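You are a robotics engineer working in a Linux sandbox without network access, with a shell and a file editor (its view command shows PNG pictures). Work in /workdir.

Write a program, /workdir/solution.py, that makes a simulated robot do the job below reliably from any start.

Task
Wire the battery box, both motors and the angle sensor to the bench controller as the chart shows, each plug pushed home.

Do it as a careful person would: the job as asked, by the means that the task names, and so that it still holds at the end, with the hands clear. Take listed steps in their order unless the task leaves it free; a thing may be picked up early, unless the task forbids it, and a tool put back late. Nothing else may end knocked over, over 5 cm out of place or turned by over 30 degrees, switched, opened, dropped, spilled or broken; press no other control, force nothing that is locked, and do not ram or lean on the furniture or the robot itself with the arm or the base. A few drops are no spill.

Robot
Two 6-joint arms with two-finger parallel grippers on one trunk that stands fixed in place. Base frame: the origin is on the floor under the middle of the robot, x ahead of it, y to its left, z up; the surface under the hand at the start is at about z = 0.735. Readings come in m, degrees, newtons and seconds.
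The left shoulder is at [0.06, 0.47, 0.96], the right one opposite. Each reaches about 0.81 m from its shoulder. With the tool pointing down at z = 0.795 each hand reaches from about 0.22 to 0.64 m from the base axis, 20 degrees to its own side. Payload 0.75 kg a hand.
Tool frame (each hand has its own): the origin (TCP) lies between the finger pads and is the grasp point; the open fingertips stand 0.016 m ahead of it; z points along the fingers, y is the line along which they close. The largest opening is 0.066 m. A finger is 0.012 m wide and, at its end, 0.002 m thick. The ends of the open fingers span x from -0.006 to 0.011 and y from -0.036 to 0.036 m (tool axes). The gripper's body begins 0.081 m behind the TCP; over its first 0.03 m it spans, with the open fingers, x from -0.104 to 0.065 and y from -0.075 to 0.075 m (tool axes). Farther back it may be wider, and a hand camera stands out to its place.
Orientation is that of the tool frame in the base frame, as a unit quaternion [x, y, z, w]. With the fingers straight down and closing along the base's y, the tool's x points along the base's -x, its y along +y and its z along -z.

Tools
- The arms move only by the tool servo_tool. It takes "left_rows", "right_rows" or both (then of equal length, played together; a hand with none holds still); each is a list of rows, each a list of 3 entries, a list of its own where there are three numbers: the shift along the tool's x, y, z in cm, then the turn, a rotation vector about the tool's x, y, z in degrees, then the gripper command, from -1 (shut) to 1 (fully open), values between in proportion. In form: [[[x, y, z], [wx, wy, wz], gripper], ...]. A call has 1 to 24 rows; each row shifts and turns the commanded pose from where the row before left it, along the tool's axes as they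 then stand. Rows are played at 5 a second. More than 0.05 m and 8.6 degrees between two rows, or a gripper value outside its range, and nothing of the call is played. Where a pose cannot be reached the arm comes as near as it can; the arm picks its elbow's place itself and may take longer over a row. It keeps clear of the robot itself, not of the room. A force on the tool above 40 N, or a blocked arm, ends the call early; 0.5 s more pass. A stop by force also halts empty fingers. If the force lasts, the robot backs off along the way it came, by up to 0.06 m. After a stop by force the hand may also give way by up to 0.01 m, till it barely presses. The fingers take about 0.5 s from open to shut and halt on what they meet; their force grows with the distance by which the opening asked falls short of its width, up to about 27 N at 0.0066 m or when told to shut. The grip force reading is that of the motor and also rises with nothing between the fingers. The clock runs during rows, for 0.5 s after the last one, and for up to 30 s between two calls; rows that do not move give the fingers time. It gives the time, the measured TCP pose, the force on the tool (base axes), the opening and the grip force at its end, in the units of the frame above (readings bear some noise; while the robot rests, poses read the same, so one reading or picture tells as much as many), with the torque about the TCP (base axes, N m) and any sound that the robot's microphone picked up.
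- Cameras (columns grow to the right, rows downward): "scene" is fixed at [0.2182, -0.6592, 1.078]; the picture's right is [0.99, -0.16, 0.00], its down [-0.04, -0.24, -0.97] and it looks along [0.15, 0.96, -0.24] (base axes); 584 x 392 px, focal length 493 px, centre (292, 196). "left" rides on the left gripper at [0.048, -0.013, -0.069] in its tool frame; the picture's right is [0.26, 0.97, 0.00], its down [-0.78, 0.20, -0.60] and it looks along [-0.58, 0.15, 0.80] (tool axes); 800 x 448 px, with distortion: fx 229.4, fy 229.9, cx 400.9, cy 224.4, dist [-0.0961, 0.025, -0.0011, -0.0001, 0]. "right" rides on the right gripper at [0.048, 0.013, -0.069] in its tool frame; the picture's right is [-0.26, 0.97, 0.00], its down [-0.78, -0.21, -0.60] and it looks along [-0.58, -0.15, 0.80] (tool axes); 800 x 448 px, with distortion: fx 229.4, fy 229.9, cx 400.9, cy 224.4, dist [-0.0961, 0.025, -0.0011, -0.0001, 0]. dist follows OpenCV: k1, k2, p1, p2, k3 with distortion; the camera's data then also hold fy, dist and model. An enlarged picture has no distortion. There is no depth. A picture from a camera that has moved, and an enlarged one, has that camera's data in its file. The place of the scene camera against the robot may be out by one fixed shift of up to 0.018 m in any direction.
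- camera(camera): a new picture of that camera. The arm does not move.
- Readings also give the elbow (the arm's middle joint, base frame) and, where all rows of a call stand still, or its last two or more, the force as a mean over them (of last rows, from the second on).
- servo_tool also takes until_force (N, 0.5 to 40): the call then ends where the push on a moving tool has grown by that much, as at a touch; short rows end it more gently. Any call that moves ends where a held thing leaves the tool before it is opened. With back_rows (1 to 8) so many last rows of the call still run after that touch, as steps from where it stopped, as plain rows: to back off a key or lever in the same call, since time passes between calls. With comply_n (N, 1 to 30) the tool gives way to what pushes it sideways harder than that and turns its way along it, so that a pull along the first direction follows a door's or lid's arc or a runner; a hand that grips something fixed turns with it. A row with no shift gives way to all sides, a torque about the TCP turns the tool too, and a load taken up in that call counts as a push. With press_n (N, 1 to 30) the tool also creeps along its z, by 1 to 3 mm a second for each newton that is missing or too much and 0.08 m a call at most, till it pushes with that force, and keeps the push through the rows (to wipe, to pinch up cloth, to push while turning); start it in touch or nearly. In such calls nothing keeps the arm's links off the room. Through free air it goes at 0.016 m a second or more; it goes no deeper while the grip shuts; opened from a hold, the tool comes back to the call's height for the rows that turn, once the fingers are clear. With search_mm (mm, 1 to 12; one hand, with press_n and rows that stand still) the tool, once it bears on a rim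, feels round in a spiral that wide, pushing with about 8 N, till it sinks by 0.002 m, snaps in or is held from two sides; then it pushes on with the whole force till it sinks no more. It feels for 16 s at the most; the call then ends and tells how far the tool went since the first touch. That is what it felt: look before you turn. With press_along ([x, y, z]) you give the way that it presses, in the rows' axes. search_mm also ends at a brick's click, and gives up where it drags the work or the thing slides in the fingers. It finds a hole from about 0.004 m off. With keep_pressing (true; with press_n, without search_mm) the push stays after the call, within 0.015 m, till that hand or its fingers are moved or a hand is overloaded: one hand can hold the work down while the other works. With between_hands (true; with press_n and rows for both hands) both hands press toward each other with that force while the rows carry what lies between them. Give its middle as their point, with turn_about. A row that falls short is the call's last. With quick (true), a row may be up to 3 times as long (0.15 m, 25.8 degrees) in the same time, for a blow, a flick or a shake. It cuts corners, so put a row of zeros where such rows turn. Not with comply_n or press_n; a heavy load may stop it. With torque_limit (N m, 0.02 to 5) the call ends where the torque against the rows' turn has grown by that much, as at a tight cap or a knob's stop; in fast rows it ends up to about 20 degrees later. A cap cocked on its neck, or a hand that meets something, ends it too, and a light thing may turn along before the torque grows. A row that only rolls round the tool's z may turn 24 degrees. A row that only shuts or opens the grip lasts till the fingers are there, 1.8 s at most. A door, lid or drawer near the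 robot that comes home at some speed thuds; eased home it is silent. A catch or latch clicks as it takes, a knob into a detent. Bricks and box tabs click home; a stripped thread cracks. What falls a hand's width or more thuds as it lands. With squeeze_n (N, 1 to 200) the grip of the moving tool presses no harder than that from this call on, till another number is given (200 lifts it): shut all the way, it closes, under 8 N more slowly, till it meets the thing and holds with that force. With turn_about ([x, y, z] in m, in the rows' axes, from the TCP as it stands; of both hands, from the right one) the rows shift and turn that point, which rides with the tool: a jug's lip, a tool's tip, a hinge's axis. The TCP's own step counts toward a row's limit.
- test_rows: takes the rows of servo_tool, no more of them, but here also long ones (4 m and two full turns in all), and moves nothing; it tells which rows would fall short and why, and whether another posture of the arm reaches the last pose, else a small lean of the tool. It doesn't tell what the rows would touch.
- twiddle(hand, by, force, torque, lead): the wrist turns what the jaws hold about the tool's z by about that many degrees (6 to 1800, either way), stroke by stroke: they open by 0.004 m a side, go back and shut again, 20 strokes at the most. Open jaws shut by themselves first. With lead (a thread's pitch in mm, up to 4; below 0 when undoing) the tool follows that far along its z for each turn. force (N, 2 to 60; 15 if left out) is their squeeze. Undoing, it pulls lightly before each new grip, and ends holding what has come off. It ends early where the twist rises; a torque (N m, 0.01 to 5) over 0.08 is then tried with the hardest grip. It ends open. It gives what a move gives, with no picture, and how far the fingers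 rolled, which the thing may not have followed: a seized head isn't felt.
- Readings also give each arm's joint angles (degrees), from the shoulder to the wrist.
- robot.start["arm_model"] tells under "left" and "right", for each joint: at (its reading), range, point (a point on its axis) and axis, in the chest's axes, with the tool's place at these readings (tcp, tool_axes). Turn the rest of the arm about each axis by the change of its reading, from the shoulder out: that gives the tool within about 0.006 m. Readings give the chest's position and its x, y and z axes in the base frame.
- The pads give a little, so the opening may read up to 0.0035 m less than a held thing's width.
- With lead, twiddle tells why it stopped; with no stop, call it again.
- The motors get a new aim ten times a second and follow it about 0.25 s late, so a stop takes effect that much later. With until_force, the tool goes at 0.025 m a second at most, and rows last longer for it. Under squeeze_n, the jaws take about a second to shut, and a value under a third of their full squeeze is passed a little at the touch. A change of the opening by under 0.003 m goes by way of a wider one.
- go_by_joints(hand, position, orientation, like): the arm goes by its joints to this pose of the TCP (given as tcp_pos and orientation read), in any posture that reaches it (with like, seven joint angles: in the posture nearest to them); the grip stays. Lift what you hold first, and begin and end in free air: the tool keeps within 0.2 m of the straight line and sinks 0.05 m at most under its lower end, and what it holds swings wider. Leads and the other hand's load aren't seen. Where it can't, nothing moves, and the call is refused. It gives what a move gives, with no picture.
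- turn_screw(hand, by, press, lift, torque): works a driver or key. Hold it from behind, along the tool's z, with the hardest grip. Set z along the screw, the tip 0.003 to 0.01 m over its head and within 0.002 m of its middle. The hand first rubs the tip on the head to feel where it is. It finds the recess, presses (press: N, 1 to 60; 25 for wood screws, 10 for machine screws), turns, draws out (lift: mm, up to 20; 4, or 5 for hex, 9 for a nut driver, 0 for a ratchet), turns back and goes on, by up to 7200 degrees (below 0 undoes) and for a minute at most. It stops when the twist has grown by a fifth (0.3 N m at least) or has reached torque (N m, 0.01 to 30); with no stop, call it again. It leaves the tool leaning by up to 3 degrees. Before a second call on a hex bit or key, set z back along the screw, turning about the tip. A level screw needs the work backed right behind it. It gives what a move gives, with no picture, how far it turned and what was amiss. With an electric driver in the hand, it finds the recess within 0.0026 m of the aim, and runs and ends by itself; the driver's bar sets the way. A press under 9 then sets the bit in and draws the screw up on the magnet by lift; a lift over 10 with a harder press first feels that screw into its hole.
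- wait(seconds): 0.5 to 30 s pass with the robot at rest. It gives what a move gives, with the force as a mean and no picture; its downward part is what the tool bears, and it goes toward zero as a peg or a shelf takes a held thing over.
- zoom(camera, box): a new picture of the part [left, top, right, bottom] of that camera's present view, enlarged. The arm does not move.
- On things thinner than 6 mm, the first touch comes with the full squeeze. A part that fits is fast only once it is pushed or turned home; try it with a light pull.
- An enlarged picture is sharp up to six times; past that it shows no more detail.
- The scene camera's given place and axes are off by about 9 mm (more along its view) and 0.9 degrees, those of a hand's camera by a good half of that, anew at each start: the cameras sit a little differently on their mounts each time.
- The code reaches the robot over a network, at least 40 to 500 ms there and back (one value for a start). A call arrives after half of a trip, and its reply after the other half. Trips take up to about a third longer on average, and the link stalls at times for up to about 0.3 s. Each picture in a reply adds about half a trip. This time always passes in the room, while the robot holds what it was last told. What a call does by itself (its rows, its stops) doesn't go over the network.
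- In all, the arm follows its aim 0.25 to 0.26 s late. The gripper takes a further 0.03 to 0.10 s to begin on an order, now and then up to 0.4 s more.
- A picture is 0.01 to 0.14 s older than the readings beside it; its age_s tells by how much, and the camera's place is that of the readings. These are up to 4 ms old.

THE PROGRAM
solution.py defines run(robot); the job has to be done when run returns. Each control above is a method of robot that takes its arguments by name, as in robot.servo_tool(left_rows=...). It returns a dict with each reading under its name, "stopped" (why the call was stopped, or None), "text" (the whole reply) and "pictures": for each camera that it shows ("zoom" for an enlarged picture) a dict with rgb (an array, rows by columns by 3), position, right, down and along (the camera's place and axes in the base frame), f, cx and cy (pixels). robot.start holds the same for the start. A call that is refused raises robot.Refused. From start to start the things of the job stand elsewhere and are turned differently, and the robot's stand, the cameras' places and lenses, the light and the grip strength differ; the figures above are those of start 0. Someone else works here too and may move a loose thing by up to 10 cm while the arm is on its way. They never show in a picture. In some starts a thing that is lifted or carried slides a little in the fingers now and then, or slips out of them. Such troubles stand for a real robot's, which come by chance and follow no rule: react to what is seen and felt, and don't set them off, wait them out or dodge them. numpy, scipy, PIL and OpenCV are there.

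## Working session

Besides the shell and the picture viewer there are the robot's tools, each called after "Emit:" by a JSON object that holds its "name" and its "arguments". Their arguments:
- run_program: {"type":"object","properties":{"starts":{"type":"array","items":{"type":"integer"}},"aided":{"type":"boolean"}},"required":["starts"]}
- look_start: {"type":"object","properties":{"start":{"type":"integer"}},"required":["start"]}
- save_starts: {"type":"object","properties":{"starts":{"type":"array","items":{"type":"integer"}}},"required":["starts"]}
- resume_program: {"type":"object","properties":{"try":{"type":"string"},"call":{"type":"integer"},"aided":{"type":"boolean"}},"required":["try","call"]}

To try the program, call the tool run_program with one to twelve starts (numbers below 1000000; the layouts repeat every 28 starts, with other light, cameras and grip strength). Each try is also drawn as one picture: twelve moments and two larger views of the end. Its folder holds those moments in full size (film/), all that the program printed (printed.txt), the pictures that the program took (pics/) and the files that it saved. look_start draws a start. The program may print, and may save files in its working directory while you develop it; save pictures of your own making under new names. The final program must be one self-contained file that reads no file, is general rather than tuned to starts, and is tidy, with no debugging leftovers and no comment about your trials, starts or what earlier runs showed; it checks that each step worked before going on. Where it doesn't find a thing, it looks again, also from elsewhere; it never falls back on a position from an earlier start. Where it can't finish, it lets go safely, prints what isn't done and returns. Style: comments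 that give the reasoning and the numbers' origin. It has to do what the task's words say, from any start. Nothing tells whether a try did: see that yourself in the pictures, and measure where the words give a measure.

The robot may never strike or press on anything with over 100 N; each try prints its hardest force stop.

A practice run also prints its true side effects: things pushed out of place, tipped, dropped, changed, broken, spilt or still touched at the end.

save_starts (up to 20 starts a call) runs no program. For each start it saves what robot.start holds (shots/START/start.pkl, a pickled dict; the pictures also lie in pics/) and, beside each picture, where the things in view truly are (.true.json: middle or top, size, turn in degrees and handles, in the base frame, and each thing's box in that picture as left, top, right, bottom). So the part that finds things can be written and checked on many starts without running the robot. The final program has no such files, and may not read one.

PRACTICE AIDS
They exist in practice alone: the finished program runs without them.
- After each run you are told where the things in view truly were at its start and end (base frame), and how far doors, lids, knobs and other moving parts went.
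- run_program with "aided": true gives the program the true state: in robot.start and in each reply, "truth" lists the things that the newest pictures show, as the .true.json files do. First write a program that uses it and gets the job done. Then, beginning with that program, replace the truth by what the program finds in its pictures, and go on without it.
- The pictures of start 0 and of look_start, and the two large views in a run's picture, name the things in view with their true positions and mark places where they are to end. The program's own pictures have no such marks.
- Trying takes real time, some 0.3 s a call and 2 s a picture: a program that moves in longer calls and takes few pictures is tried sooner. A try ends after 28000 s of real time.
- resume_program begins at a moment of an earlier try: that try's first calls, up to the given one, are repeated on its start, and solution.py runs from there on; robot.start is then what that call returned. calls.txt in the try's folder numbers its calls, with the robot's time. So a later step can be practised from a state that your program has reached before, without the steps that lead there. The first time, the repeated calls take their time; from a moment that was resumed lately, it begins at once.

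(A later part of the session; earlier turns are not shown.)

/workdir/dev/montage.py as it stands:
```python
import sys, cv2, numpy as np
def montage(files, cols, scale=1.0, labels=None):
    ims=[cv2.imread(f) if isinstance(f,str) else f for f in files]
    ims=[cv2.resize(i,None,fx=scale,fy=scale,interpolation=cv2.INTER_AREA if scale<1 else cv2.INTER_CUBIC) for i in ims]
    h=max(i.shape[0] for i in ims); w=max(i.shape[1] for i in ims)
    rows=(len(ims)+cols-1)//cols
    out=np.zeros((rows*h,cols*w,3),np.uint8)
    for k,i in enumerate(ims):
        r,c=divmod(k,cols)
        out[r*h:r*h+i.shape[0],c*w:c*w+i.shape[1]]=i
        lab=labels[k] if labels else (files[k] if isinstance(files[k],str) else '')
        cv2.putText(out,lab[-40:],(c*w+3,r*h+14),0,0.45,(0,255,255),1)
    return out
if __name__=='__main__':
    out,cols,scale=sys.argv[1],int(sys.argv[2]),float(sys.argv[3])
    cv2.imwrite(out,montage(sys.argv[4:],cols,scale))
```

```bash
cd /workdir/dev; sed -n 1,340p p6_job.py
```

```text
# ---------------------------------------------------------------- the job

# A plug lies level on the table and goes level into its socket, so the tool's tilt is chosen once for both.
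# Under 8 degrees the fingers would meet the device's front; over 40 the camera would meet the leads.
TILTS = np.arange(8, 41, 4) * DEG
ENOUGH_EASE = 6
PICK_OPENING = 0.030  # 7 mm on each side of the plug
RELEASE_OPENING = 0.025  # clears a neighbour 34 mm away
HELD_WIDTH = (0.0138, 0.0159)  # a plug is 16 mm wide, and the pads give by about 1 mm unless a cable is pinched too

# Places to look from: x, y to the arm's side, height over the table, tilt, turn toward the middle. From the first,
# the camera sees its whole half of the table past the fingertips, and the other arm is free to work.
LOOKOUTS = [(0.22, 0.22, 0.36, 22, 15), (0.3, 0.2, 0.3, 14, 10), (0.25, 0.3, 0.3, 14, 15), (0.34, 0.17, 0.34, 8, 0)]

# The map of the table: cells of 4 mm over all that a lead can reach. One picture does not show a cable's height;
# one that hangs from a socket may be anywhere up to 30 mm, so the map has a layer for each of three heights.
CELLS = np.stack(np.meshgrid(np.arange(0.19, 0.58, 0.004), np.arange(-0.62, 0.66, 0.004), TABLE), -1).reshape(-1, 3)
LAYERS = np.array([4, 17, 29]) * MM


def grasp_pose(tilt):
    """The tool's pose in a plug's frame. The fingertips stay 5 mm over the table, so as not to pinch a cable."""
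    R = leaning(tilt)
    tip = np.array([-7 + tilt / DEG / 10, 0, -2]) * MM
    return pose(R, tip - R @ finger_corner(0, 0, 0, True, False))


def between_fingers(T):
    """A plug's pose in the tool's frame once the fingers have centred it and turned it flat to their pads."""
    return pose(rot([0, np.arctan2(-T[2, 0], T[0, 0]), 0]), T[:3, 3] * [1, 0, 1])


def on_table(T):
    return flat((*T[:2, 3], TABLE + BODY[2]), heading_of(T))


def unrolled(T):
    """A plug's pose without its roll, which shutting fingers will take out."""
    return pose(rot([0, 0, heading_of(T)]) @ rot([0, -np.arcsin(T[2, 0]), 0]), T[:3, 3])


def distance(A, B):
    return np.linalg.norm(A[:3, 3] - B[:3, 3])


@dataclasses.dataclass
class Plan:
    ease: float
    arm: Arm
    tilt: float


class Job:
    def __init__(self, robot):
        self.arms = [Arm(robot, 'right'), Arm(robot, 'left')]
        self.row = None
        self.sightings = []  # of the row: arm, joint readings, the row's pose in the tool's frame
        self.home = set()  # sockets that have their plug
        self.flush = set()  # sockets whose plug has been seen to be home since a lead was last handled
        self.held = {}  # for an arm that holds a plug, its pose in the tool's frame
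        self.plugs = {}  # for each colour, the poses of the loose plugs from right to left
        self.cables = {}  # for each colour and layer, the cells of the map that the lead takes up
        self.crossings = []  # of the leads: place, lower lead, upper lead
        self.tries = []  # socket and plug's pose of each try to connect them

    # ---- getting one's bearings

    def go_to_lookout(self, arm, number=0):
        x, y, height, tilt, turn = LOOKOUTS[number % len(LOOKOUTS)]
        T = pose(rot([0, 0, -arm.outward * turn * DEG]) @ leaning(tilt * DEG), (x, arm.outward * y, TABLE + height))
        if distance(arm.T, T) > 0.025:
            if arm.T[2, 3] < TABLE + 0.12:
                arm.travel(shift(-0.03 * (arm.T[0, 3] > 0.3), 0, 0.05) @ arm.T)
            arm.opening = OPEN
            arm.travel(T)

    def find_mount(self, arm):
        """The camera sits some millimetres off its given place: find it from the dark fingers over the light table."""
        for x, y in ((0.25, 0.2), (0.22, 0.26), (0.3, 0.15), (0.2, 0.16)):
            arm.travel(pose(leaning(0), (x, arm.outward * y, TABLE + 0.2)))
            edges = finger_outline(arm.width)
            picture = arm.look(np.r_[edges[:, :3], corners(shift(z=0.016), [0.02, 0.04, 0])], fingers=())
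            fit = locate(picture, lambda eye: edges, Guess(IDENTITY, spread(4, 0.3), IDENTITY), tries=48)
            if fit.share > 0.8:
                arm.mount = inv(fit.T) @ arm.mount
                return
        raise Trouble(f'the {arm.side} camera does not make out the fingers')

    def find_row(self, arm):
        """Find the devices, from where they were seen before or from the purple sensor at their end."""
        for number in range(len(LOOKOUTS)):
            self.go_to_lookout(arm, number)
            picture = arm.look(corners(inv(arm.T) @ shift(0.52, arm.outward * 0.15, TABLE), [0.1, 0.33, 0.03]))
            guesses = [] if self.row is None else [self.row]
            for x, y, _ in thick_spots(picture, 'purple', arm.T, TABLE + 0.035, 8 * MM)[:3]:
                guesses.append(shift(x - 0.015, y - SOCKETS['angle sensor'] * MM, TABLE))
            for guess in guesses:
                fit = fit_row(picture, inv(arm.T) @ guess, spread(12, 3.5), tries=72)
                if fit.count > 150 and fit.share > 0.75:
                    self.learn(arm, fit.T)
                    return
        raise Trouble(f'the {arm.side} camera does not find the devices')

    def learn(self, arm, seen):
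        """Fit the row's place on the table and the offsets of all joints to every sighting so far."""
        self.sightings.append((arm, arm.reading, seen))
        start = arm.T @ seen if self.row is None else self.row

        def unpack(x):
            return flat((x[0], x[1], TABLE), x[2]), dict(zip(self.arms, x[3:].reshape(2, 6)))

        def misses(x):
            # Play in the joints leaves about 2 mm and 0.6 degrees that no offset explains.
            row, offsets = unpack(x)
            seen = [gap(a.kinematics(q + offsets[a])[0], row @ inv(T)) / spread(2, 0.6) for a, q, T in self.sightings]
            return np.concatenate(seen + [x[3:] / (1.5 * DEG)])

        x = least_squares(misses, np.r_[start[:2, 3], heading_of(start), np.zeros(12)], loss='soft_l1').x
        self.row, offsets = unpack(x)
        for a in self.arms:
            a.offsets = offsets[a]

    def seat(self, socket):
        return self.row @ seat_pose(socket)

    def open_sockets(self, colour):
        return sorted(set(WIRING[colour]) - self.home, key=SOCKETS.get)

    def room(self, T):
        """How far a pose lies before the devices' fronts."""
        return -apply(inv(self.row), T[:3, 3])[0]

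    def across(self, T):
        """How far a pose lies to the left of the controller's middle."""
        return apply(inv(self.row), T[:3, 3])[1]

    def within_lead(self, T, socket):
        """Whether a plug can be taken to a pose without pulling at its other end. A lead is 0.42 m long."""
        return partner(socket) not in self.home or distance(T, self.seat(partner(socket))) < 0.3

    # ---- finding the leads

    def spots(self, picture, colour, tool, height=TABLE + BODY[2]):
        """Where a picture shows something as thick as a plug before the devices, if it lies at that height."""
        seats = [corners(inv(tool) @ self.seat(socket), BODY + 6 * MM) for socket in WIRING[colour]]
        spots = thick_spots(picture.without(picture.paint(seats)), colour, tool, height, 4.5 * MM)
        # Other parts, some of them red, lie from half a metre to the left of the controller on.
        return [spot for spot in spots if (np.abs(apply(inv(self.row), spot)[:2] + [0.18, 0]) < [0.22, 0.5]).all()]

    def plug_near(self, picture, colour, tool, place, reach, least_share=0.6):
        """The pose of the plug that a picture shows near a place, or None."""
        spots = self.spots(picture, colour, tool, place[2])
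        for spot in sorted(spots, key=lambda spot: np.linalg.norm(spot - place))[:2]:
            if np.linalg.norm(spot - place) < reach:
                fit = find_plug(picture, colour, tool, spot)
                if fit.share > least_share and fit.count > 75 * least_share:
                    return tool @ fit.T
        return None

    def overview(self, arm, lookout):
        """A picture of the arm's half of the table, and the tool's pose, which the devices tell best."""
        self.go_to_lookout(arm, lookout)
        far = arm.outward * (self.row[1, 3] + arm.outward * 0.44)
        middle = shift(0.4, arm.outward * (far - 0.03) / 2, TABLE)
        picture = arm.look(corners(inv(arm.T) @ middle, [0.16, (far + 0.03) / 2, 0]))
        for sigma, tries in ((spread(6, 1.5), 32), (spread(12, 3), 72)):
            fit = fit_row(picture, inv(arm.T) @ self.row, sigma, tries=tries)
            if fit.count > 80 and fit.share > 0.8:
                return arm, picture, self.row @ inv(fit.T)
        return arm, picture, arm.T

    def vacant(self, socket, views):
        """Whether the overviews show that a socket has lost its plug."""
        top = apply(self.seat(socket), np.array([(x, y, 7) for x in range(-10, 11, 4) for y in (-4, 0, 4)]) * MM)
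        shares = [picture.shows(COLOUR_OF[socket], apply(inv(tool), top)).mean() for _, picture, tool in views
                  if picture.sees(picture.project(apply(inv(tool), top))).all()]
        return max(shares, default=1) < 0.3

    def cable_map(self, colour, views):
        cells = np.zeros((len(LAYERS), len(CELLS)), bool)
        heights = LAYERS if self.home & set(WIRING[colour]) else LAYERS[:1]
        for arm, picture, tool in views:
            own_half = CELLS[:, 1] * arm.outward > -0.02
            for layer, height in zip(cells, heights):
                layer |= picture.shows(colour, apply(inv(tool) @ shift(z=height), CELLS)) & own_half
        return cells

    def loose_plugs(self, colour, views, least_share):
        """A lead's loose plugs from right to left, each from an enlarged picture, if possible by that side's camera."""
        plugs = []
        spots = [(spot, arm, tool) for arm, picture, tool in views for spot in self.spots(picture, colour, tool)[:4]]
        for spot, arm, tool in sorted(spots, key=lambda s: s[0][1] * s[1].outward < 0):
            known = any(distance(plug, shift(*spot)) < 0.022 for plug in plugs)
            if len(plugs) < len(self.open_sockets(colour)) and not known:
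                picture = arm.look(corners(inv(tool) @ shift(*spot), [0.035, 0.035, 0.01]))
                plug = self.plug_near(picture, colour, tool, spot, 0.02, least_share)
                if plug is not None and all(distance(plug, other) > 0.014 for other in plugs):
                    plugs.append(plug)
        return sorted(plugs, key=lambda plug: plug[1, 3])

    def survey(self, lookout):
        """Map the leads and find their loose plugs. From the further lookouts a poorer likeness will do."""
        views = [self.overview(arm, lookout) for arm in self.arms]
        self.crossings = [(shift(*on_plane(picture, tool, pixel, TABLE)), lower, upper)
                          for _, picture, tool in views for pixel, lower, upper in picture.crossings()]
        self.home -= {socket for socket in self.home if self.vacant(socket, views)}
        for colour in WIRING:
            self.cables[colour] = self.cable_map(colour, views)
            self.plugs[colour] = self.loose_plugs(colour, views, 0.6 if lookout < 2 else 0.4)
        for arm in self.arms:
            self.go_to_lookout(arm)

    def clutter(self, place, half, colours):
        """The share of a patch of table that these leads take up."""
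        patch = (np.abs(apply(inv(on_table(place)), CELLS)[:, :2]) < half).all(1)
        return sum(self.cables[colour][:, patch].any(0).sum() for colour in colours) / max(1, patch.sum())

    def cable_path(self, colour, plug):
        """Poses along a plug's cable, 10 mm apart, heading toward the plug; where hidden, it is taken as straight."""
        cells, path = CELLS[self.cables[colour][0]], [on_table(plug) @ shift(-0.02)]
        for _ in range(10):
            x, y, _ = apply(inv(path[-1]), cells).T
            behind = (np.abs(np.hypot(x, y) - 0.016) < 0.006) & (np.abs(y) < -0.8 * x)
            turn = np.arctan2(-y[behind].mean(), -x[behind].mean()) if behind.any() else 0
            path.append(path[-1] @ flat((0, 0, 0), turn) @ shift(-0.01))
        return path

    # ---- choosing plug, hand and tilt

    def tries_at(self, plug, colour):
        return sum(COLOUR_OF[socket] == colour and distance(plug, place) < 0.02 for socket, place in self.tries)

    def clearance(self, T, opening):
        """The distance from the fingers to the devices' fronts."""
        points = apply(inv(self.row) @ T, finger_points(opening))
        return -np.max(points[:, 0], where=points[:, 2] < 0.058, initial=-1)

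    def ease(self, arm, plug, tilt):
        """How easily a hand holds a plug at that pose and lifts it, with its fingers clear of the devices."""
        T = unrolled(plug) @ grasp_pose(tilt)
        if self.clearance(T, RELEASE_OPENING) < 1.5 * MM:
            return -90
        return min(arm.ease(T), arm.ease(shift(-0.015, 0, 0.05) @ T))

    def plan(self, *places):
        """The best hand and tilt to hold a plug at each of these poses; a moderate tilt sees the most."""
        best, best_value = Plan(-90, self.arms[0], TILTS[0]), -np.inf
        for tilt, arm in itertools.product(sorted(TILTS, key=lambda tilt: abs(tilt - 20 * DEG)), self.arms):
            ease, cost = np.inf, 0.25 * abs(tilt / DEG - 20)
            for place in places:
                if min(ease, 20) - cost > best_value:
                    ease = min(ease, self.ease(arm, place, tilt))
            if min(ease, 20) - cost > best_value:
                best, best_value = Plan(ease, arm, tilt), min(ease, 20) - cost
        return best

    def spare(self, plugs, socket):
        """By how much the ease of taking a plug from any of these poses straight to its socket exceeds what will do."""
        seat = self.seat(socket)
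        return min(self.plan(seat, plug).ease for plug in plugs) - min(ENOUGH_EASE, self.plan(seat).ease - 1)

    def free_place(self, plug, socket, suits):
        """A bare place nearby for a plug. Suits tells how well a place does otherwise: not at all at 0, fully at 10."""
        # The bent cable turns a plug away from its other end by 30 degrees or so: it is laid down that way.
        heading = 30 * DEG * outward(socket)
        places = [flat((x, y, TABLE + BODY[2]), heading) for x in np.arange(self.row[0, 3] - 0.075, 0.26, -0.025)
                  for y in plug[1, 3] + np.arange(-0.3, 0.31, 0.02)]
        places = [place for place in places if self.within_lead(place, socket)]
        others = other_colours(COLOUR_OF[socket])
        costs = [60 * self.clutter(place, [0.035, 0.025], others) + 30 * distance(plug, place) for place in places]
        best, best_value = None, -np.inf
        for cost, place in sorted(zip(costs, places), key=lambda pair: pair[0]):
            if 10 - cost < best_value:
                break
            value = min(suits(place), 10)
            if value > 0 and value - cost > best_value:
                best, best_value = place, value - cost
        if best is None:
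            raise Trouble(f'there is no place to lay the {COLOUR_OF[socket]} plug down')
        return best

    # ---- handling a plug

    def hover(self, arm, colour, plug, tilt):
        """Bring the open hand over a plug. Gives its pose as seen from there, and whether a lead lies across it."""
        grasp = unrolled(plug) @ grasp_pose(tilt)
        arm.opening = PICK_OPENING
        arm.travel(shift(-0.02, 0, 0.09) @ grasp, shift(z=0.045) @ grasp)
        picture = arm.look(corners(inv(arm.T) @ shift(*plug[:3, 3]), [0.035, 0.035, 0.01]))
        fit = fit_plug(picture, colour, inv(arm.T) @ plug, spread(5, 4))
        if fit.share > 0.85 and fit.count > 60:
            seen = arm.T @ fit.T
        else:
            seen = self.plug_near(picture, colour, arm.T, plug[:3, 3], 0.035)
        if seen is None or abs(gap(plug, seen)[5]) > 25 * DEG:
            raise Trouble(f'the {colour} plug does not lie where it was seen')
        return seen, picture.covered(colour, inv(arm.T) @ seen) > 0.1

    def grip(self, arm, colour, plug, grasp):
        """Lower the open fingers around a plug, take a last look, and shut them."""
        arm.settle(shift(z=0.02) @ unrolled(plug) @ grasp, 2.5 * MM, 3)
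        arm.settle(shift(z=0.003) @ unrolled(plug) @ grasp, 2 * MM, 2)
        seen = inv(arm.T) @ plug
        picture = arm.look(corners(seen, [0.028, 0.014, 0.01]))
        fit = fit_plug(picture, colour, seen, spread(1.5, 1.5))
        if fit.share < 0.7:
            # The fingers may have pushed it, or the cable that it rested on.
            fit = max(fit, fit_plug(picture, colour, seen, spread(3, 7)), key=lambda fit: fit.score)
        if fit.share < 0.5 or fit.count < 35 or abs(fit.T[1, 3]) > (arm.width - 2 * BODY[1]) / 2 + 2 * MM:
            raise Trouble(f'the {colour} plug is not seen between the fingers')
        plug = unrolled(arm.T @ fit.T)
        arm.settle(plug @ grasp, 1.3 * MM, 3)
        held = between_fingers(inv(arm.T) @ plug)
        arm.set_opening(0)
        if not HELD_WIDTH[0] < arm.width < HELD_WIDTH[1]:
            raise Trouble(f'the fingers shut to {arm.width / MM:.1f} mm, which is not the width of the {colour} plug')
        self.held[arm] = held

    def lift(self, arm, colour):
        """Lift the held plug off the table. Tells whether it has come up alone."""
        plug = arm.T @ self.held[arm]
        # Lifted from under a seated plug it would lever that out, so there it is first drawn back over the table.
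        if self.room(plug) < 0.1 and any(abs(self.seat(socket)[1, 3] - plug[1, 3]) < 0.04 for socket in self.home):
            arm.move(shift(self.room(plug) - 0.1, 0, 0.004) @ arm.T, stride=0.012)
        arm.move(shift(-0.015, 0, 0.05) @ arm.T, stride=0.02)
        return arm.look(corners(self.held[arm], BODY + 10 * MM)).covered(colour, self.held[arm]) < 0.1

    def lay_down(self, arm, place):
        T = place @ inv(self.held[arm])
        arm.travel(shift(z=0.045) @ T, stride=0.025)
        arm.move(shift(z=0.012) @ T, stride=0.015)
        arm.move(T, stride=0.008)
        self.let_go(arm)

    def let_go(self, arm):
        self.held.pop(arm, None)
        arm.set_opening(max(RELEASE_OPENING, arm.width + 5 * MM))
        arm.move(shift(z=0.02) @ arm.T @ shift(z=-0.03), stride=0.015)

    def grip_cable(self, arm, colour, spot, grasp):
```

```bash
cd /workdir/dev; sed -n 340,700p p6_job.py; cat h.py pv.py
```

```text
    def grip_cable(self, arm, colour, spot, grasp):
        """Take hold of a cable that lies near a spot. Gives the spot where it was found."""
        arm.opening = RELEASE_OPENING
        arm.travel(shift(z=0.09) @ spot @ grasp, shift(z=0.035) @ spot @ grasp)
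        patch = np.stack(np.meshgrid(np.arange(-14, 7), np.arange(-30, 31), -4.5), -1).reshape(-1, 3) * MM
        points = apply(inv(arm.T) @ spot, patch)
        cable = patch[arm.look(points).shows(colour, points)]
        if len(cable) < 40:
            raise Trouble(f'the {colour} cable does not lie where it was seen')
        cable = cable[np.abs(cable[:, 1] - min(cable[:, 1], key=abs)) < 0.016]
        slope, offset = np.polyfit(cable[:, 0], cable[:, 1], 1)
        spot = spot @ flat((0, offset, 0), np.clip(slope, -0.5, 0.5))
        arm.settle(shift(z=0.012) @ spot @ grasp, 2.5 * MM, 3)
        # A cable is under 5 mm thick: the tips go down to the table, and lower if they find nothing and bear no load.
        for depth in (5 * MM, 9 * MM):
            arm.set_opening(RELEASE_OPENING)
            arm.move(shift(z=-depth) @ spot @ grasp, stride=0.008)
            arm.set_opening(0)
            if arm.width > MM or arm.force[2] > 6:
                break
        if arm.width > 6.5 * MM:
            raise Trouble(f'the fingers shut to {arm.width / MM:.1f} mm, which is not the width of the {colour} cable')
        return spot

    def tug(self, plug, socket):
        """Draw a plug that the fingers cannot get at into the open by its cable."""
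        colour = COLOUR_OF[socket]
        options = [(distance(plug, spot), spot, self.plan(spot)) for spot in self.cable_path(colour, plug)[2:]
                   if self.room(spot) > 0.04 and self.clutter(spot, [0.008, 0.008], [colour]) > 0.15]
        options = [option for option in options if option[2].ease > 0]
        if not options:
            raise Trouble(f'the {colour} cable cannot be got at')
        others = other_colours(colour)
        length, spot, plan = min(options, key=lambda o: o[0] + self.clutter(o[1], [0.014, 0.022], others))
        arm, grasp = plan.arm, grasp_pose(plan.tilt)

        def suits(place):
            # A cable can only pull: the hand has to end farther from where the plug lies than it began.
            end = place @ shift(-length)
            return self.ease(arm, end, plan.tilt) if 0.035 < distance(plug, end) - length < 0.12 else 0

        end = self.free_place(plug, socket, suits) @ shift(-length)
        spot = self.grip_cable(arm, colour, spot, grasp)
        # The fingertips pass 35 mm over the table, above the cables that hang from the sockets.
        arm.move(shift(z=0.03) @ spot @ grasp, shift(z=0.03) @ end @ grasp, end @ grasp, stride=0.012)
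        self.let_go(arm)

    def sight(self, arm, socket, row, sigma, half, tolerance):
        """Fit both the held plug, which may have slid, and the socket before it. Gives the row in the tool's frame."""
        colour, seen, held = COLOUR_OF[socket], inv(arm.T) @ row, self.held[arm]
        near, plug = np.sign(arm.mount[1, 3]), None
        # Where the fingers hide too much near the socket, the devices farther along the row help to fix its place.
        for half in (half, 0.18):
            front = corners(seen @ socket_pose(socket), [0, half, 0.025])
            picture = arm.look(np.r_[front, corners(held, BODY)], fingers=[near])
            plug = plug or fit_plug(picture, colour, held, spread(np.array([2, 0.4, 2]), np.array([0.8, 4, 0.8])))
            if plug.count < 35:
                raise Trouble(f'the {colour} plug is not seen in the fingers')
            self.held[arm] = plug.T
            nose = corners(plug.T @ shift(BODY[0] + NOSE[colour] / 2), [NOSE[colour] / 2, 0.006, 0.004])
            picture = picture.without(picture.paint([corners(plug.T, BODY), nose]))
            fit = fit_row(picture.without_fingers(arm.width, [-near]), seen, sigma, socket)
            if fit.share > 0.6 and fit.count > 40 and max(doubt(picture, fit, socket_pose(socket))[1:]) < tolerance:
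                return fit.T
        return None

    def insert(self, arm, socket):
        row, colour = self.row, COLOUR_OF[socket]
        nose = NOSE[colour]

        def tool(depth, y=0.0, z=0.0):
            """The tool's pose that puts the tip of the plug's nose at that place in the socket's frame."""
            return row @ seat_pose(socket) @ shift(depth - nose, y, z) @ inv(self.held[arm])

        def tip():
            return apply(inv(row @ socket_pose(socket)) @ arm.T @ self.held[arm], [BODY[0] + nose, 0, 0])

        # The camera sits to one side and sees the socket through the gap between the fingers only from that side.
        aside = np.clip(arm.mount[1, 3], -0.018, 0.018)
        arm.travel(tool(-0.045, 0.8 * aside, 0.035), stride=0.025)
        for y, z in ((0.8 * aside, 0.004), (1.3 * aside, -0.004), (0.3 * aside, 0.012)):
            arm.move(tool(-0.035, y, z), stride=0.015)
            seen = self.sight(arm, socket, row, spread(6, 2.5), 0.12, MM)
            if seen is not None:
                break
        else:
            raise Trouble(f'socket {socket} is not seen')
        self.learn(arm, seen)
        row = arm.T @ seen

        # The nose's chamfer finds the socket from 2.5 mm off. Height is the least sure, so further tries vary it.
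        lifts, face = iter(np.array([0, 0, 1.5, -1.5, 3, -3, 0]) * MM), None
        for number in range(7):
            if arm.ease(tool(nose)) < -8 or self.clearance(self.row @ inv(row) @ tool(nose), 2 * BODY[1]) < 0:
                raise Trouble(f'the {colour} plug has slid too far in the fingers')
            stand = (-0.013, 0.4 * aside, -0.002)
            arm.settle(tool(*stand), 2 * MM, 2)
            tolerance = (0.6 + 0.3 * number) * MM if face is None else np.inf
            seen = self.sight(arm, socket, row, spread(2, 1), 0.05, tolerance)
            if seen is None:
                continue
            row = arm.T @ seen
            forward, middle = row[:3, 0], (row @ socket_pose(socket))[:3, 3]
            if face is not None:
                # A picture tells the socket's direction well and its distance poorly; that is known from the touch.
                ray = middle - apply(arm.T, arm.mount[:3, 3])
                row = shift(*(ray * ((face - middle) @ forward) / (ray @ forward))) @ row
            if (np.abs(gap(arm.T, tool(*stand))) > spread(6, 5)).any():
                continue
            lift = next(lifts)
            # Friction lets the tool stray; the last short steps are taken only while the nose is still off its line.
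            for depth in np.array([-11, -8, -5, -2, -1.5, -1]) * MM:
                arm.press(tool(depth, z=lift), tool(depth + 2 * MM, z=lift), 0 * forward, rows=1)
                in_line = np.linalg.norm(tip()[1:] - [0, lift]) < 2 * MM or tip()[0] < -4 * MM
                if in_line and depth > -3 * MM:
                    break
            if in_line:
                for depth, force in ((3 * MM, 2), (6 * MM, 4), (7 * MM, 5)):
                    if tip()[0] < 4 * MM:
                        arm.press(tool(depth, z=lift), tool(depth + 2 * MM, z=lift), force * forward)
                if tip()[0] < 3 * MM:
                    face = apply(row @ socket_pose(socket), tip())
                elif self.push_home(arm, socket, tool(nose), forward):
                    return
            arm.move(tool(min(0, tip()[0]) - 0.008, *tip()[1:]), stride=0.005)
        raise Trouble(f'the {colour} plug does not go into socket {socket}')

    def push_home(self, arm, socket, T, forward, forces=(5, 8, 11, 14, 17)):
        """Push ever harder till the plug snaps in, at about 8 N, try it with a light pull, and let go if it holds."""
        self.home.add(socket)
        beyond = shift(*(2 * MM * forward)) @ T
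        snapped = any('snap' in arm.press(T, beyond, force * forward) for force in forces)
        arm.press(T, beyond, 8 * forward)
        depth = (arm.T[:3, 3] - T[:3, 3]) @ forward
        T = shift(*(depth * forward)) @ T
        arm.press(T, T, -4 * forward)
        arm.press(T, T, 1e-3 * forward)
        if (snapped or depth > -2.5 * MM) and (arm.T[:3, 3] - T[:3, 3]) @ forward > -2 * MM:
            self.let_go(arm)
            return True
        self.home.remove(socket)
        return False

    def retire(self, arm):
        """Let go safely of whatever is held and go back up to the lookout."""
        for _ in range(4):
            try:
                plug = arm.T @ self.held[arm] if arm in self.held and arm.width > BODY[1] else None
                if plug is not None and all(distance(plug, self.seat(socket)) > 0.015 for socket in self.home):
                    arm.move(shift(min(0, self.room(plug) - 0.1)) @ arm.T, stride=0.01)
                    self.lay_down(arm, on_table(arm.T @ self.held[arm]))
                elif arm.opening == 0 or arm.T[2, 3] < TABLE + 0.06:
                    self.let_go(arm)
                self.go_to_lookout(arm)
                return
            except Trouble as trouble:
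                print(f'While drawing back, {trouble}.')
                self.held.pop(arm, None)

    # ---- checking the work

    def seated_plug(self, arm, socket, tilt):
        """Look closely at a socket. Gives the poses of the row and of the plug in the socket, or None."""
        grasp = self.seat(socket) @ grasp_pose(tilt)
        for x, y in ((-0.005, 0), (-0.025, 0.012)):
            arm.travel(shift(x, y, 0.045) @ grasp)
            picture = arm.look(corners(inv(arm.T) @ self.seat(socket), [0.03, 0.09, 0.03]))
            row = fit_row(picture, inv(arm.T) @ self.row, spread(6, 2.5))
            play = spread(np.array([4, 0.4, 0.4]), np.array([2, 3, 3]))
            plug = fit_plug(picture, COLOUR_OF[socket], row.T @ seat_pose(socket), play, pivot=BODY[0])
            if min(row.share, plug.share) > 0.6 and min(row.count, plug.count) > 45:
                return arm.T @ row.T, arm.T @ plug.T
        return None

    def check(self, socket):
        """See whether a socket has its plug, and push that again if a cable has levered it out or askew."""
        plan = self.plan(self.seat(socket))
        arm, grasp = plan.arm, grasp_pose(plan.tilt)
        for other in self.arms:
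            if other is not arm:
                self.go_to_lookout(other)
        if distance(arm.T, self.seat(socket)) > 0.25:
            arm.travel(shift(-0.02, 0, 0.09) @ self.seat(socket) @ grasp)
        for pushes in range(3):
            seen = self.seated_plug(arm, socket, plan.tilt)
            if seen is None:
                self.home.discard(socket)
                return
            self.home.add(socket)
            row, plug = seen
            # The fits are good to 0.5 mm and 3 degrees; a plug just pushed has more benefit of that doubt.
            depth, *_, turn = gap(IDENTITY, inv(row @ socket_pose(socket)) @ plug @ shift(BODY[0]))
            if -depth < (0.8 + 0.4 * pushes) * MM and abs(turn) < (4.5 + 2 * pushes) * DEG:
                self.flush.add(socket)
                return
            if pushes < 2:
                arm.set_opening(RELEASE_OPENING)
                self.grip(arm, COLOUR_OF[socket], plug, grasp)
                T = row @ seat_pose(socket) @ inv(self.held[arm])
                if not self.push_home(arm, socket, T, row[:3, 0], (5, 8, 11, 14)):
                    raise Trouble(f'the plug does not stay in socket {socket}')
                arm.set_opening(OPEN)

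    # ---- the whole

    def relay_place(self, plug, socket, aside):
        """Where to lay down a plug that is to go aside to that place along the row, or else that no hand can take
        to its socket in one grip."""
        above = {upper for _, lower, upper in self.crossings if lower == COLOUR_OF[socket]}

        def suits(place):
            if aside is not None and abs(self.across(place) - aside) > 0.011:
                return 0
            ease = self.plan(place, plug).ease
            if ease <= 0:
                return 0
            onward = ENOUGH_EASE + self.spare([place @ flat((0, 0, 0), turn) for turn in (-15 * DEG, 15 * DEG)], socket)
            if aside is None:
                return min(ease, onward)
            x, y, _ = place[:3, 3] - plug[:3, 3]
            way = flat((place[:3, 3] + plug[:3, 3]) / 2, np.arctan2(y, x))
            in_the_way = self.clutter(way, [np.hypot(x, y) / 2, 0.004], above)
            return np.clip(min(ease, max(4, onward)), 1, 10) / (1 + 20 * in_the_way)

        return self.free_place(plug, socket, suits)

    def place_beside(self, arm, socket, tilt):
        """Where to lay down a plug that has come up with another cable between the fingers. That springs back when the
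        plug is set down beside it; taken farther, or away from the devices, it would pull on its own plugs."""
        plug = on_table(arm.T @ self.held[arm])

        def suits(place):
            near = 0.035 < distance(plug, place) < 0.075 and self.room(place) < max(0.11, self.room(plug))
            return self.ease(arm, place, tilt) if near else 0

        return self.free_place(plug, socket, suits)

    def connect(self, plug, socket, aside):
        """Put a plug into its socket, or else bring it where that can be done later. Of three tries at one place,
        the first tugs a covered plug free, the second grips it all the same, and the third tugs in any case."""
        colour, turn = COLOUR_OF[socket], self.tries_at(plug, COLOUR_OF[socket]) % 3
        self.tries.append((socket, plug))
        self.flush.clear()
        if turn == 2 or self.plan(plug).ease <= 0:
            self.tug(plug, socket)
            return
        place = self.relay_place(plug, socket, aside) if aside is not None or self.spare([plug], socket) < 0 else None
        plan = self.plan(self.seat(socket) if place is None else place, plug)
        seen, covered = self.hover(plan.arm, colour, plug, plan.tilt)
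        if covered and turn == 0:
            self.go_to_lookout(plan.arm)
            self.tug(seen, socket)
            return
        self.grip(plan.arm, colour, seen, grasp_pose(plan.tilt))
        if not self.lift(plan.arm, colour):
            place = self.place_beside(plan.arm, socket, plan.tilt)
        if place is None:
            self.insert(plan.arm, socket)
        else:
            self.lay_down(plan.arm, place)

    def outline_of_leads(self, plugs):
        """The leads as last surveyed. A plug that was not seen is taken to lie far out before its socket."""
        ends = {socket: (0 if socket in self.home else 200, SOCKETS[socket]) for socket in COLOUR_OF}
        for socket, plug in plugs.items():
            ends[socket] = max(1, self.room(plug) / MM), self.across(plug) / MM

        def nearer_end(colour, place):
            return min(WIRING[colour], key=lambda end: abs(ends[end][1] * MM - self.across(place)))

        crossings = [(nearer_end(lower, place), nearer_end(upper, place))
                     for place, lower, upper in sorted(self.crossings, key=lambda crossing: -self.room(crossing[0]))]
        return Leads(tuple(ends.items()), tuple(dict.fromkeys(crossings)))

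    def hindrance(self, plug, socket):
        """What speaks against taking a plug now, in the measure of Leads.after: cables around it, a second grip,
        tries in vain, or that its other end is unseen, so that the two cannot be told apart."""
        colour = COLOUR_OF[socket]
        unseen = len(self.open_sockets(colour)) - len(self.plugs[colour])
        return (min(0.7, 5 * self.clutter(plug, [0.016, 0.014], other_colours(colour)))
                + 0.1 * (self.spare([plug], socket) < 0) + min(0.9, 0.9 * unseen + 0.4 * self.tries_at(plug, colour)))

    def next_move(self):
        """The plug that is best taken next, its socket, and its place along the row if it is only to be laid aside."""
        plugs = {}
        for colour, seen in self.plugs.items():
            # The left end of a lead goes to the left socket; a single plug goes to the nearer one.
            sockets = self.open_sockets(colour)
            if len(seen) == 1:
                sockets.sort(key=lambda socket: distance(seen[0], self.seat(socket)))
            plugs.update(zip(sockets, seen))
        if not plugs:
            return None
        leads, tried = self.outline_of_leads(plugs), [socket for socket, _ in self.tries]
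        hindrances = {socket: self.hindrance(plug, socket) for socket, plug in plugs.items()}
        # A plug that has been handled before is not readily laid aside again, or the work could go round in circles.
        first = {(socket, goal): hindrances[socket] + (0.6 if goal[0] else 0.02) * tried.count(socket)
                 for socket, goal in leads.moves(aside=True) if socket in plugs}
        socket, (depth, y) = leads.best_move(first)
        return plugs[socket], socket, y * MM if depth else None

    def wire(self):
        """Move one plug a round; with no loose one left, look at each socket. Gives up after 12 rounds in vain."""
        for arm in sorted(self.arms, key=lambda arm: -arm.outward * arm.T[1, 3]):
            self.find_mount(arm)
        for arm in self.arms:
            self.find_row(arm)
        lookout, most, patience = 0, 0, 12
        while len(self.flush) < len(COLOUR_OF) and patience:
            try:
                option = None
                if len(self.home) < len(COLOUR_OF):
                    self.survey(lookout)
                    option = self.next_move()
                if option is None:
                    for socket in sorted(set(COLOUR_OF) - self.flush, key=SOCKETS.get):
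                        self.check(socket)
                    lookout += 1
                else:
                    self.connect(*option)
                    lookout = 0
            except Trouble as trouble:
                print(f'Trying again: {trouble}.')
                lookout += 1
            for arm in self.arms:
                self.retire(arm)
            most, patience = (len(self.home), 12) if len(self.home) > most else (most, patience - 1)


def run(robot):
    job = Job(robot)
    try:
        job.wire()
    except Trouble as trouble:
        print(f'Giving up: {trouble}.')
    for socket, colour in COLOUR_OF.items():
        if socket not in job.flush:
            state = 'is in, but was not seen to be home' if socket in job.home else 'is not in'
            print(f'Not done: the {colour} plug for socket {socket} {state}.')
    if len(job.flush) == len(COLOUR_OF):
        print('All eight plugs are home.')
"""development harness: logs and overlays around sol.py"""
import sol, cv2, pickle, sys, time, numpy as np
from sol import *
np.set_printoptions(precision=1, suppress=True, linewidth=200)
S6=np.r_[[1000]*3,[57.3]*3]
LOG=None; STATE=dict(n=0,calls=0,t=0); REC=[]
def log(*a):
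    global LOG
    if LOG is None: LOG=open('log.txt','w')
    print(f"[{STATE['calls']}]",*a,file=LOG,flush=True)
def show(pic,fit=None,im=None):
    if im is None:
        im=(255*(np.clip(pic.rgb[:,:,::-1],0,255)/255)**0.8).astype(np.uint8).copy()
        cv2.drawContours(im,cv2.findContours(pic.hidden,cv2.RETR_LIST,cv2.CHAIN_APPROX_SIMPLE)[0],-1,(0,160,255),1)
    if fit is not None and len(fit.edges):
        for u,g in zip(pic.project(apply(fit.T,fit.edges[:,:3])),fit.good):
            cv2.circle(im,tuple(np.round(np.clip(u,-1e3,2e3)*16).astype(int)),18,(255,255,0) if g else (255,0,255),-1,cv2.LINE_AA,4)
    return im
def install(robot):
    for name in ('servo_tool','camera','zoom','wait','go_by_joints'):
        def wrap(f):
            def g(**k):
                r=f(**k); STATE['calls']+=1; STATE['reply']=r
                extra=[l for l in r.get('text','').split('\n') if l.startswith(('heard','stopped','left hand','right hand'))]
                if extra or r.get('stopped'): log('   !',r['stopped'],extra)
                return r
            return g
        setattr(robot,name,wrap(getattr(robot,name)))
    locate0=sol.locate
    def locate(pic,outline,guess,mask=None,**k):
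        f=locate0(pic,outline,guess,mask,**k); STATE['n']+=1
        who=sys._getframe(1).f_code.co_name
        same=STATE.get('imc')==STATE['calls']
        STATE['im']=show(pic,f,STATE['im'] if same else None); STATE['imc']=STATE['calls']; cv2.imwrite(f"v{STATE['calls']:03d}.jpg",STATE['im'])
        if who in ('fit_plug','fit_row'): who=sys._getframe(2).f_code.co_name+'/'+who[4:]
        log(f'  {who}: {f.count}/{len(f.good)} change',guess.variation(f.T)*S6)
        if REC: REC[-1].setdefault('fits',[]).append((who,guess.T,guess.sigma,f.T,f.count,len(f.good)))
        return f
    sol.locate=locate
    look0=Arm.look
    def look(s,*a,**k):
        p=look0(s,*a,**k); r=STATE['reply']; d=list(r['pictures'].values())[0]
        d={k:v for k,v in d.items() if k!='rgb'}; d['png']=cv2.imencode('.jpg',list(r['pictures'].values())[0]['rgb'],[cv2.IMWRITE_JPEG_QUALITY,97])[1]
        REC.append(dict(d,call=STATE['calls'],who=sys._getframe(1).f_code.co_name,side=s.side,mount=s.mount,T=s.T,reading=s.reading,width=s.width,truth=r.get('truth')))
        return p
    Arm.look=look
def dump(**k): pickle.dump(dict(k,pics=REC),open('rec.pkl','wb'))
def load(run):
    d=pickle.load(open(f'/workdir/runs/{run}/rec.pkl','rb'))
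    for p in d['pics']: p['rgb']=cv2.imdecode(p['png'],1)
    return d

def trace(cls,name,after=None):
    f=getattr(cls,name)
    def fmt(x):
        if isinstance(x,Arm): return x.side
        if isinstance(x,Plan): return f'({x.arm.side} tilt {x.tilt/DEG:.0f} ease {x.ease:.0f})'
        if isinstance(x,np.ndarray) and x.shape==(4,4): return f'{np.round(x[:3,3]*1000).astype(int)}@{heading_of(x)/DEG:.0f}'
        if isinstance(x,list): return str([fmt(v) for v in x])
        if isinstance(x,float): return f'{x:.3f}'
        return 'fn' if callable(x) else str(x)
    def g(s,*a,**k):
        if after is None: log(name,*[fmt(x) for x in a])
        try: r=f(s,*a,**k)
        except Trouble as t: log('TROUBLE in',name,t); raise
        if after is not None: after(s,a,r,fmt)
        return r
    setattr(cls,name,g)
def main(robot):
    install(robot); jobs=[]
    init=Job.__init__
    def keep(s,*a): init(s,*a); jobs.append(s)
    Job.__init__=keep
    for n in ('connect','hover','insert','lay_down','tug','check','raise_clear','park'):
        if hasattr(Job,n): trace(Job,n)
    trace(Job,'hover',lambda s,a,r,fmt: r[1] and log('  COVERED'))
    trace(Job,'lift',lambda s,a,r,fmt: r or log('  CAGED'))
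    trace(Job,'free_place',lambda s,a,r,fmt: log('  place',fmt(r)))
    trace(Job,'cable_path',lambda s,a,r,fmt: log('  path',fmt(r[::2]).replace("'",'')))
    trace(Job,'let_go',lambda s,a,r,fmt: None)
    trace(Job,'survey',lambda s,a,r,fmt: log('survey ->',*[c+fmt(p).replace("'",'') for c,p in s.plugs.items() if p],*dict.fromkeys(x[0]+'<'+y[0] for _,x,y in sorted(s.crossings,key=lambda c:c[0][0,3])),'cpu',int(time.process_time())))
    trace(Job,'seated_plug',lambda s,a,r,fmt: log('  seated',a[1],r and gap(IDENTITY,inv(r[0]@socket_pose(a[1]))@r[1]@shift(BODY[0]))*S6))
    trace(Job,'grip',lambda s,a,r,fmt: log('  width',a[0].width,'held off',gap(IDENTITY,a[3]@s.held[a[0]])*S6,'F',a[0].force))
    trace(Job,'learn',lambda s,a,r,fmt: log('  row',fmt(s.row),a[0].offsets/DEG))
    trace(Job,'push_home',lambda s,a,r,fmt: log('  pushed',r))
    trace(Arm,'press',lambda s,a,r,fmt: log('     press',round(float(a[2][0]),1),gap(a[0],s.T)*S6,'F',s.force))
    trace(Arm,'set_opening',lambda s,a,r,fmt: a[0] or log('     press shut',s.width,fmt(s.T),'F',s.force))
    trace(Job,'grip_cable',lambda s,a,r,fmt: (log('  cable held',a[0].width),a[0].look(corners(shift(z=0.01),[0.04,0.03,0.0]))))
    doubt0=sol.doubt
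    def doubt(*a):
        r=doubt0(*a); log('  sight/doubt',(r*1e4).round()); return r
    sol.doubt=doubt
    try: sol.run(robot)
    finally: dump(row=jobs[0].row,first=[(a.side,q,T) for a,q,T in jobs[0].sightings]); log('end',time.process_time())
"""pv.py run cols scale call... : overlays or raw pictures of calls"""
import h,sys,os
from h import *
from montage import montage
run,cols,scale=sys.argv[1],int(sys.argv[2]),float(sys.argv[3])
d=None; ims=[]; labs=[]
for c in sys.argv[4:]:
    if ':' in c: run,c=c.split(':'); d=None
    d=d or load(run)
    p=[p for p in d['pics'] if p['call']>=int(c)][0]; f=f"/workdir/runs/{run}/v{p['call']:03d}.jpg"
    ims.append(cv2.imread(f) if os.path.exists(f) else p['rgb'][:,:,::-1].copy()); labs.append(f"{run[4:]} {p['call']} {p['who']} {p['side']}")
cv2.imwrite('/workdir/view/m.jpg',montage(ims,cols,scale,labs))
```

```bash
cd /workdir/dev; sed -n 1,14p ../runs/035_start178/log.txt | cut -c1-200; echo ...; awk '/^\[59\] connect/,/^\[99\] survey/' ../runs/035_start178/log.txt | cut -c1-180 | head -60
```

```text
[2]   find_mount: 63/66 change [ 4.5 -2.7 -4.7 -0.4  0.2  0.5]
[4]   find_mount: 60/64 change [12.7 -6.9 -1.6  0.2  0.1 -0.1]
[6]   find_row/row: 169/179 change [-16.4 -15.6  20.1   0.8   1.1  -0.2]
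[6]   row [525  66 735]@-0 [ 0.  -0.7 -1.3 -0.4  0.6 -0.3]
[8]   find_row/row: 423/430 change [-8.4  0.4  5.   0.1 -3.4 -3.1]
[8]   row [521  71 735]@1 [ 1.4 -0.3 -0.7  2.1  3.4 -1.5]
[9]   overview/row: 169/179 change [-1.  -3.4  1.8 -0.3  0.2  0.1]
[10]   overview/row: 419/429 change [-0.1  0.5  0.8 -0.  -0.2 -0.2]
[11]   find_plug/plug: 130/131 change [-0.2  1.4 -4.   1.   1.5  0.7]
[12]   find_plug/plug: 128/131 change [ 2.1  0.4 -3.3  0.8  3.2  0.3]
[13]   find_plug/plug: 130/130 change [ 1.4  0.4 -1.2  1.   1.5  1. ]
[14]   find_plug/plug: 126/129 change [ 1.  -1.2 -2.1 -0.3  1.4  1. ]
[15]   find_plug/plug: 126/128 change [ 3.3  1.3 -2.3 -0.8  3.5  2.9]
[16]   find_plug/plug: 125/128 change [-1.6 -0.1 -2.8  0.2  2.6  3.4]
...
[59] connect [ 353 -113  743]@22 2 None
[59] hover right green [ 353 -113  743]@22 0.419
[61]   hover/plug: 123/127 change [22.2 -8.4  8.9 -0.5 -0.4 -1.3]
[64]   grip/plug: 126/127 change [ 0.2 -0.5  1.1  0.2  0.2 -0.3]
[66]      press shut 0.0149 [ 372 -113  768]@-159 F [-0.3  0.8  1.2]
[66]   width 0.0149 held off [-0.6  0.  -0.8  0.   0.4  0. ] F [-0.3  0.8  1.2]
[68] insert right 2
[71]   sight/plug: 72/74 change [ 0.7 -0.3  0.   0.1 -3.7 -0.2]
[71]   sight/row: 29/43 change [ 8.5 -1.4 -3.   1.5 -2.9  4.2]
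[72]   sight/row: 17/49 change [-0.7  2.7  0.5  0.2 -0.6  0.1]
[74]   sight/plug: 72/73 change [-0.   0.   0.5  0.2 -1.5 -0.1]
[74]   sight/row: 36/39 change [-17.9  -3.5  -8.9  -0.7   1.3  -1.1]
[75]   sight/row: 33/44 change [-9.3  2.2 -9.5  1.4 -3.   0.5]
[77]   sight/plug: 71/73 change [ 0.  -0.1 -0.2  0.1 -0.2  0. ]
[77]   sight/row: 22/31 change [  4.1 -11.4  -1.5   0.8  -0.3   2.6]
[78]   sight/row: 23/56 change [ 2.3 -6.3 -3.3 -2.4  0.1 -0.1]
[78] TROUBLE in insert socket 2 is not seen
[78] TROUBLE in connect socket 2 is not seen
[79] lay_down right [427 -17 742]@-1
[88]   overview/row: 160/170 change [-5.3 -2.  -1.4 -1.1 -0.4 -0. ]
[90]   overview/row: 256/265 change [ 1.   0.8  0.5  0.  -0.7  0.1]
[91]   find_plug/plug: 112/112 change [ 1.4  1.1 -3.   1.8 -0.1 -1.6]
[92]   find_plug/plug: 131/133 change [-0.4 -0.2 -1.  -0.5  1.1 -1.9]
[93]   find_plug/plug: 129/129 change [ 2.5  0.2 -1.3 -0.1  2.1  1.4]
[94]   find_plug/plug: 130/130 change [ 1.7  0.3 -3.6 -0.3  3.   1.6]
[95]   find_plug/plug: 129/130 change [-1.1 -0.1 -1.6  2.5  2.2  2.2]
[96]   find_plug/plug: 132/132 change [ 0.7 -0.1 -0.6 -0.8  1.9  2.9]
[97]   find_plug/plug: 131/133 change [-1.4  0.3 -1.7 -2.3  2.3 -6. ]
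[99] survey -> red[[360 167 741]@-32, [428 257 739]@-32] yellow[[419  24 741]@-59] blue[[446 104 738]@2, [441 209 740]@2] green[[ 395 -202  740]@-36, [410 -15 741]@3] b<r r<y b<y c
```

```bash
cd /workdir/dev; python pv.py 035_start178 2 0.9 4 71 72 74 75 77 && cat ../runs/035_start178/pics/000_right.json; cat ../runs/035_start178/printed.txt | head -5
```

```text
{"position": [0.2373, -0.0337, 1.1182], "right": [0.2503, 0.968, -0.0217], "down": [0.784, -0.1894, 0.5912], "along": [0.5681, -0.1649, -0.8062], "f": 229.4, "cx": 400.9, "cy": 224.4, "fy": 229.9, "dist": [-0.0961, 0.025, -0.0011, -0.0001, 0], "model": "radial", "age_s": 0.049}Trying again: socket 2 is not seen.
Trying again: socket angle sensor is not seen.
Trying again: socket 2 is not seen.
Trying again: socket angle sensor is not seen.
Trying again: socket 2 is not seen.
```

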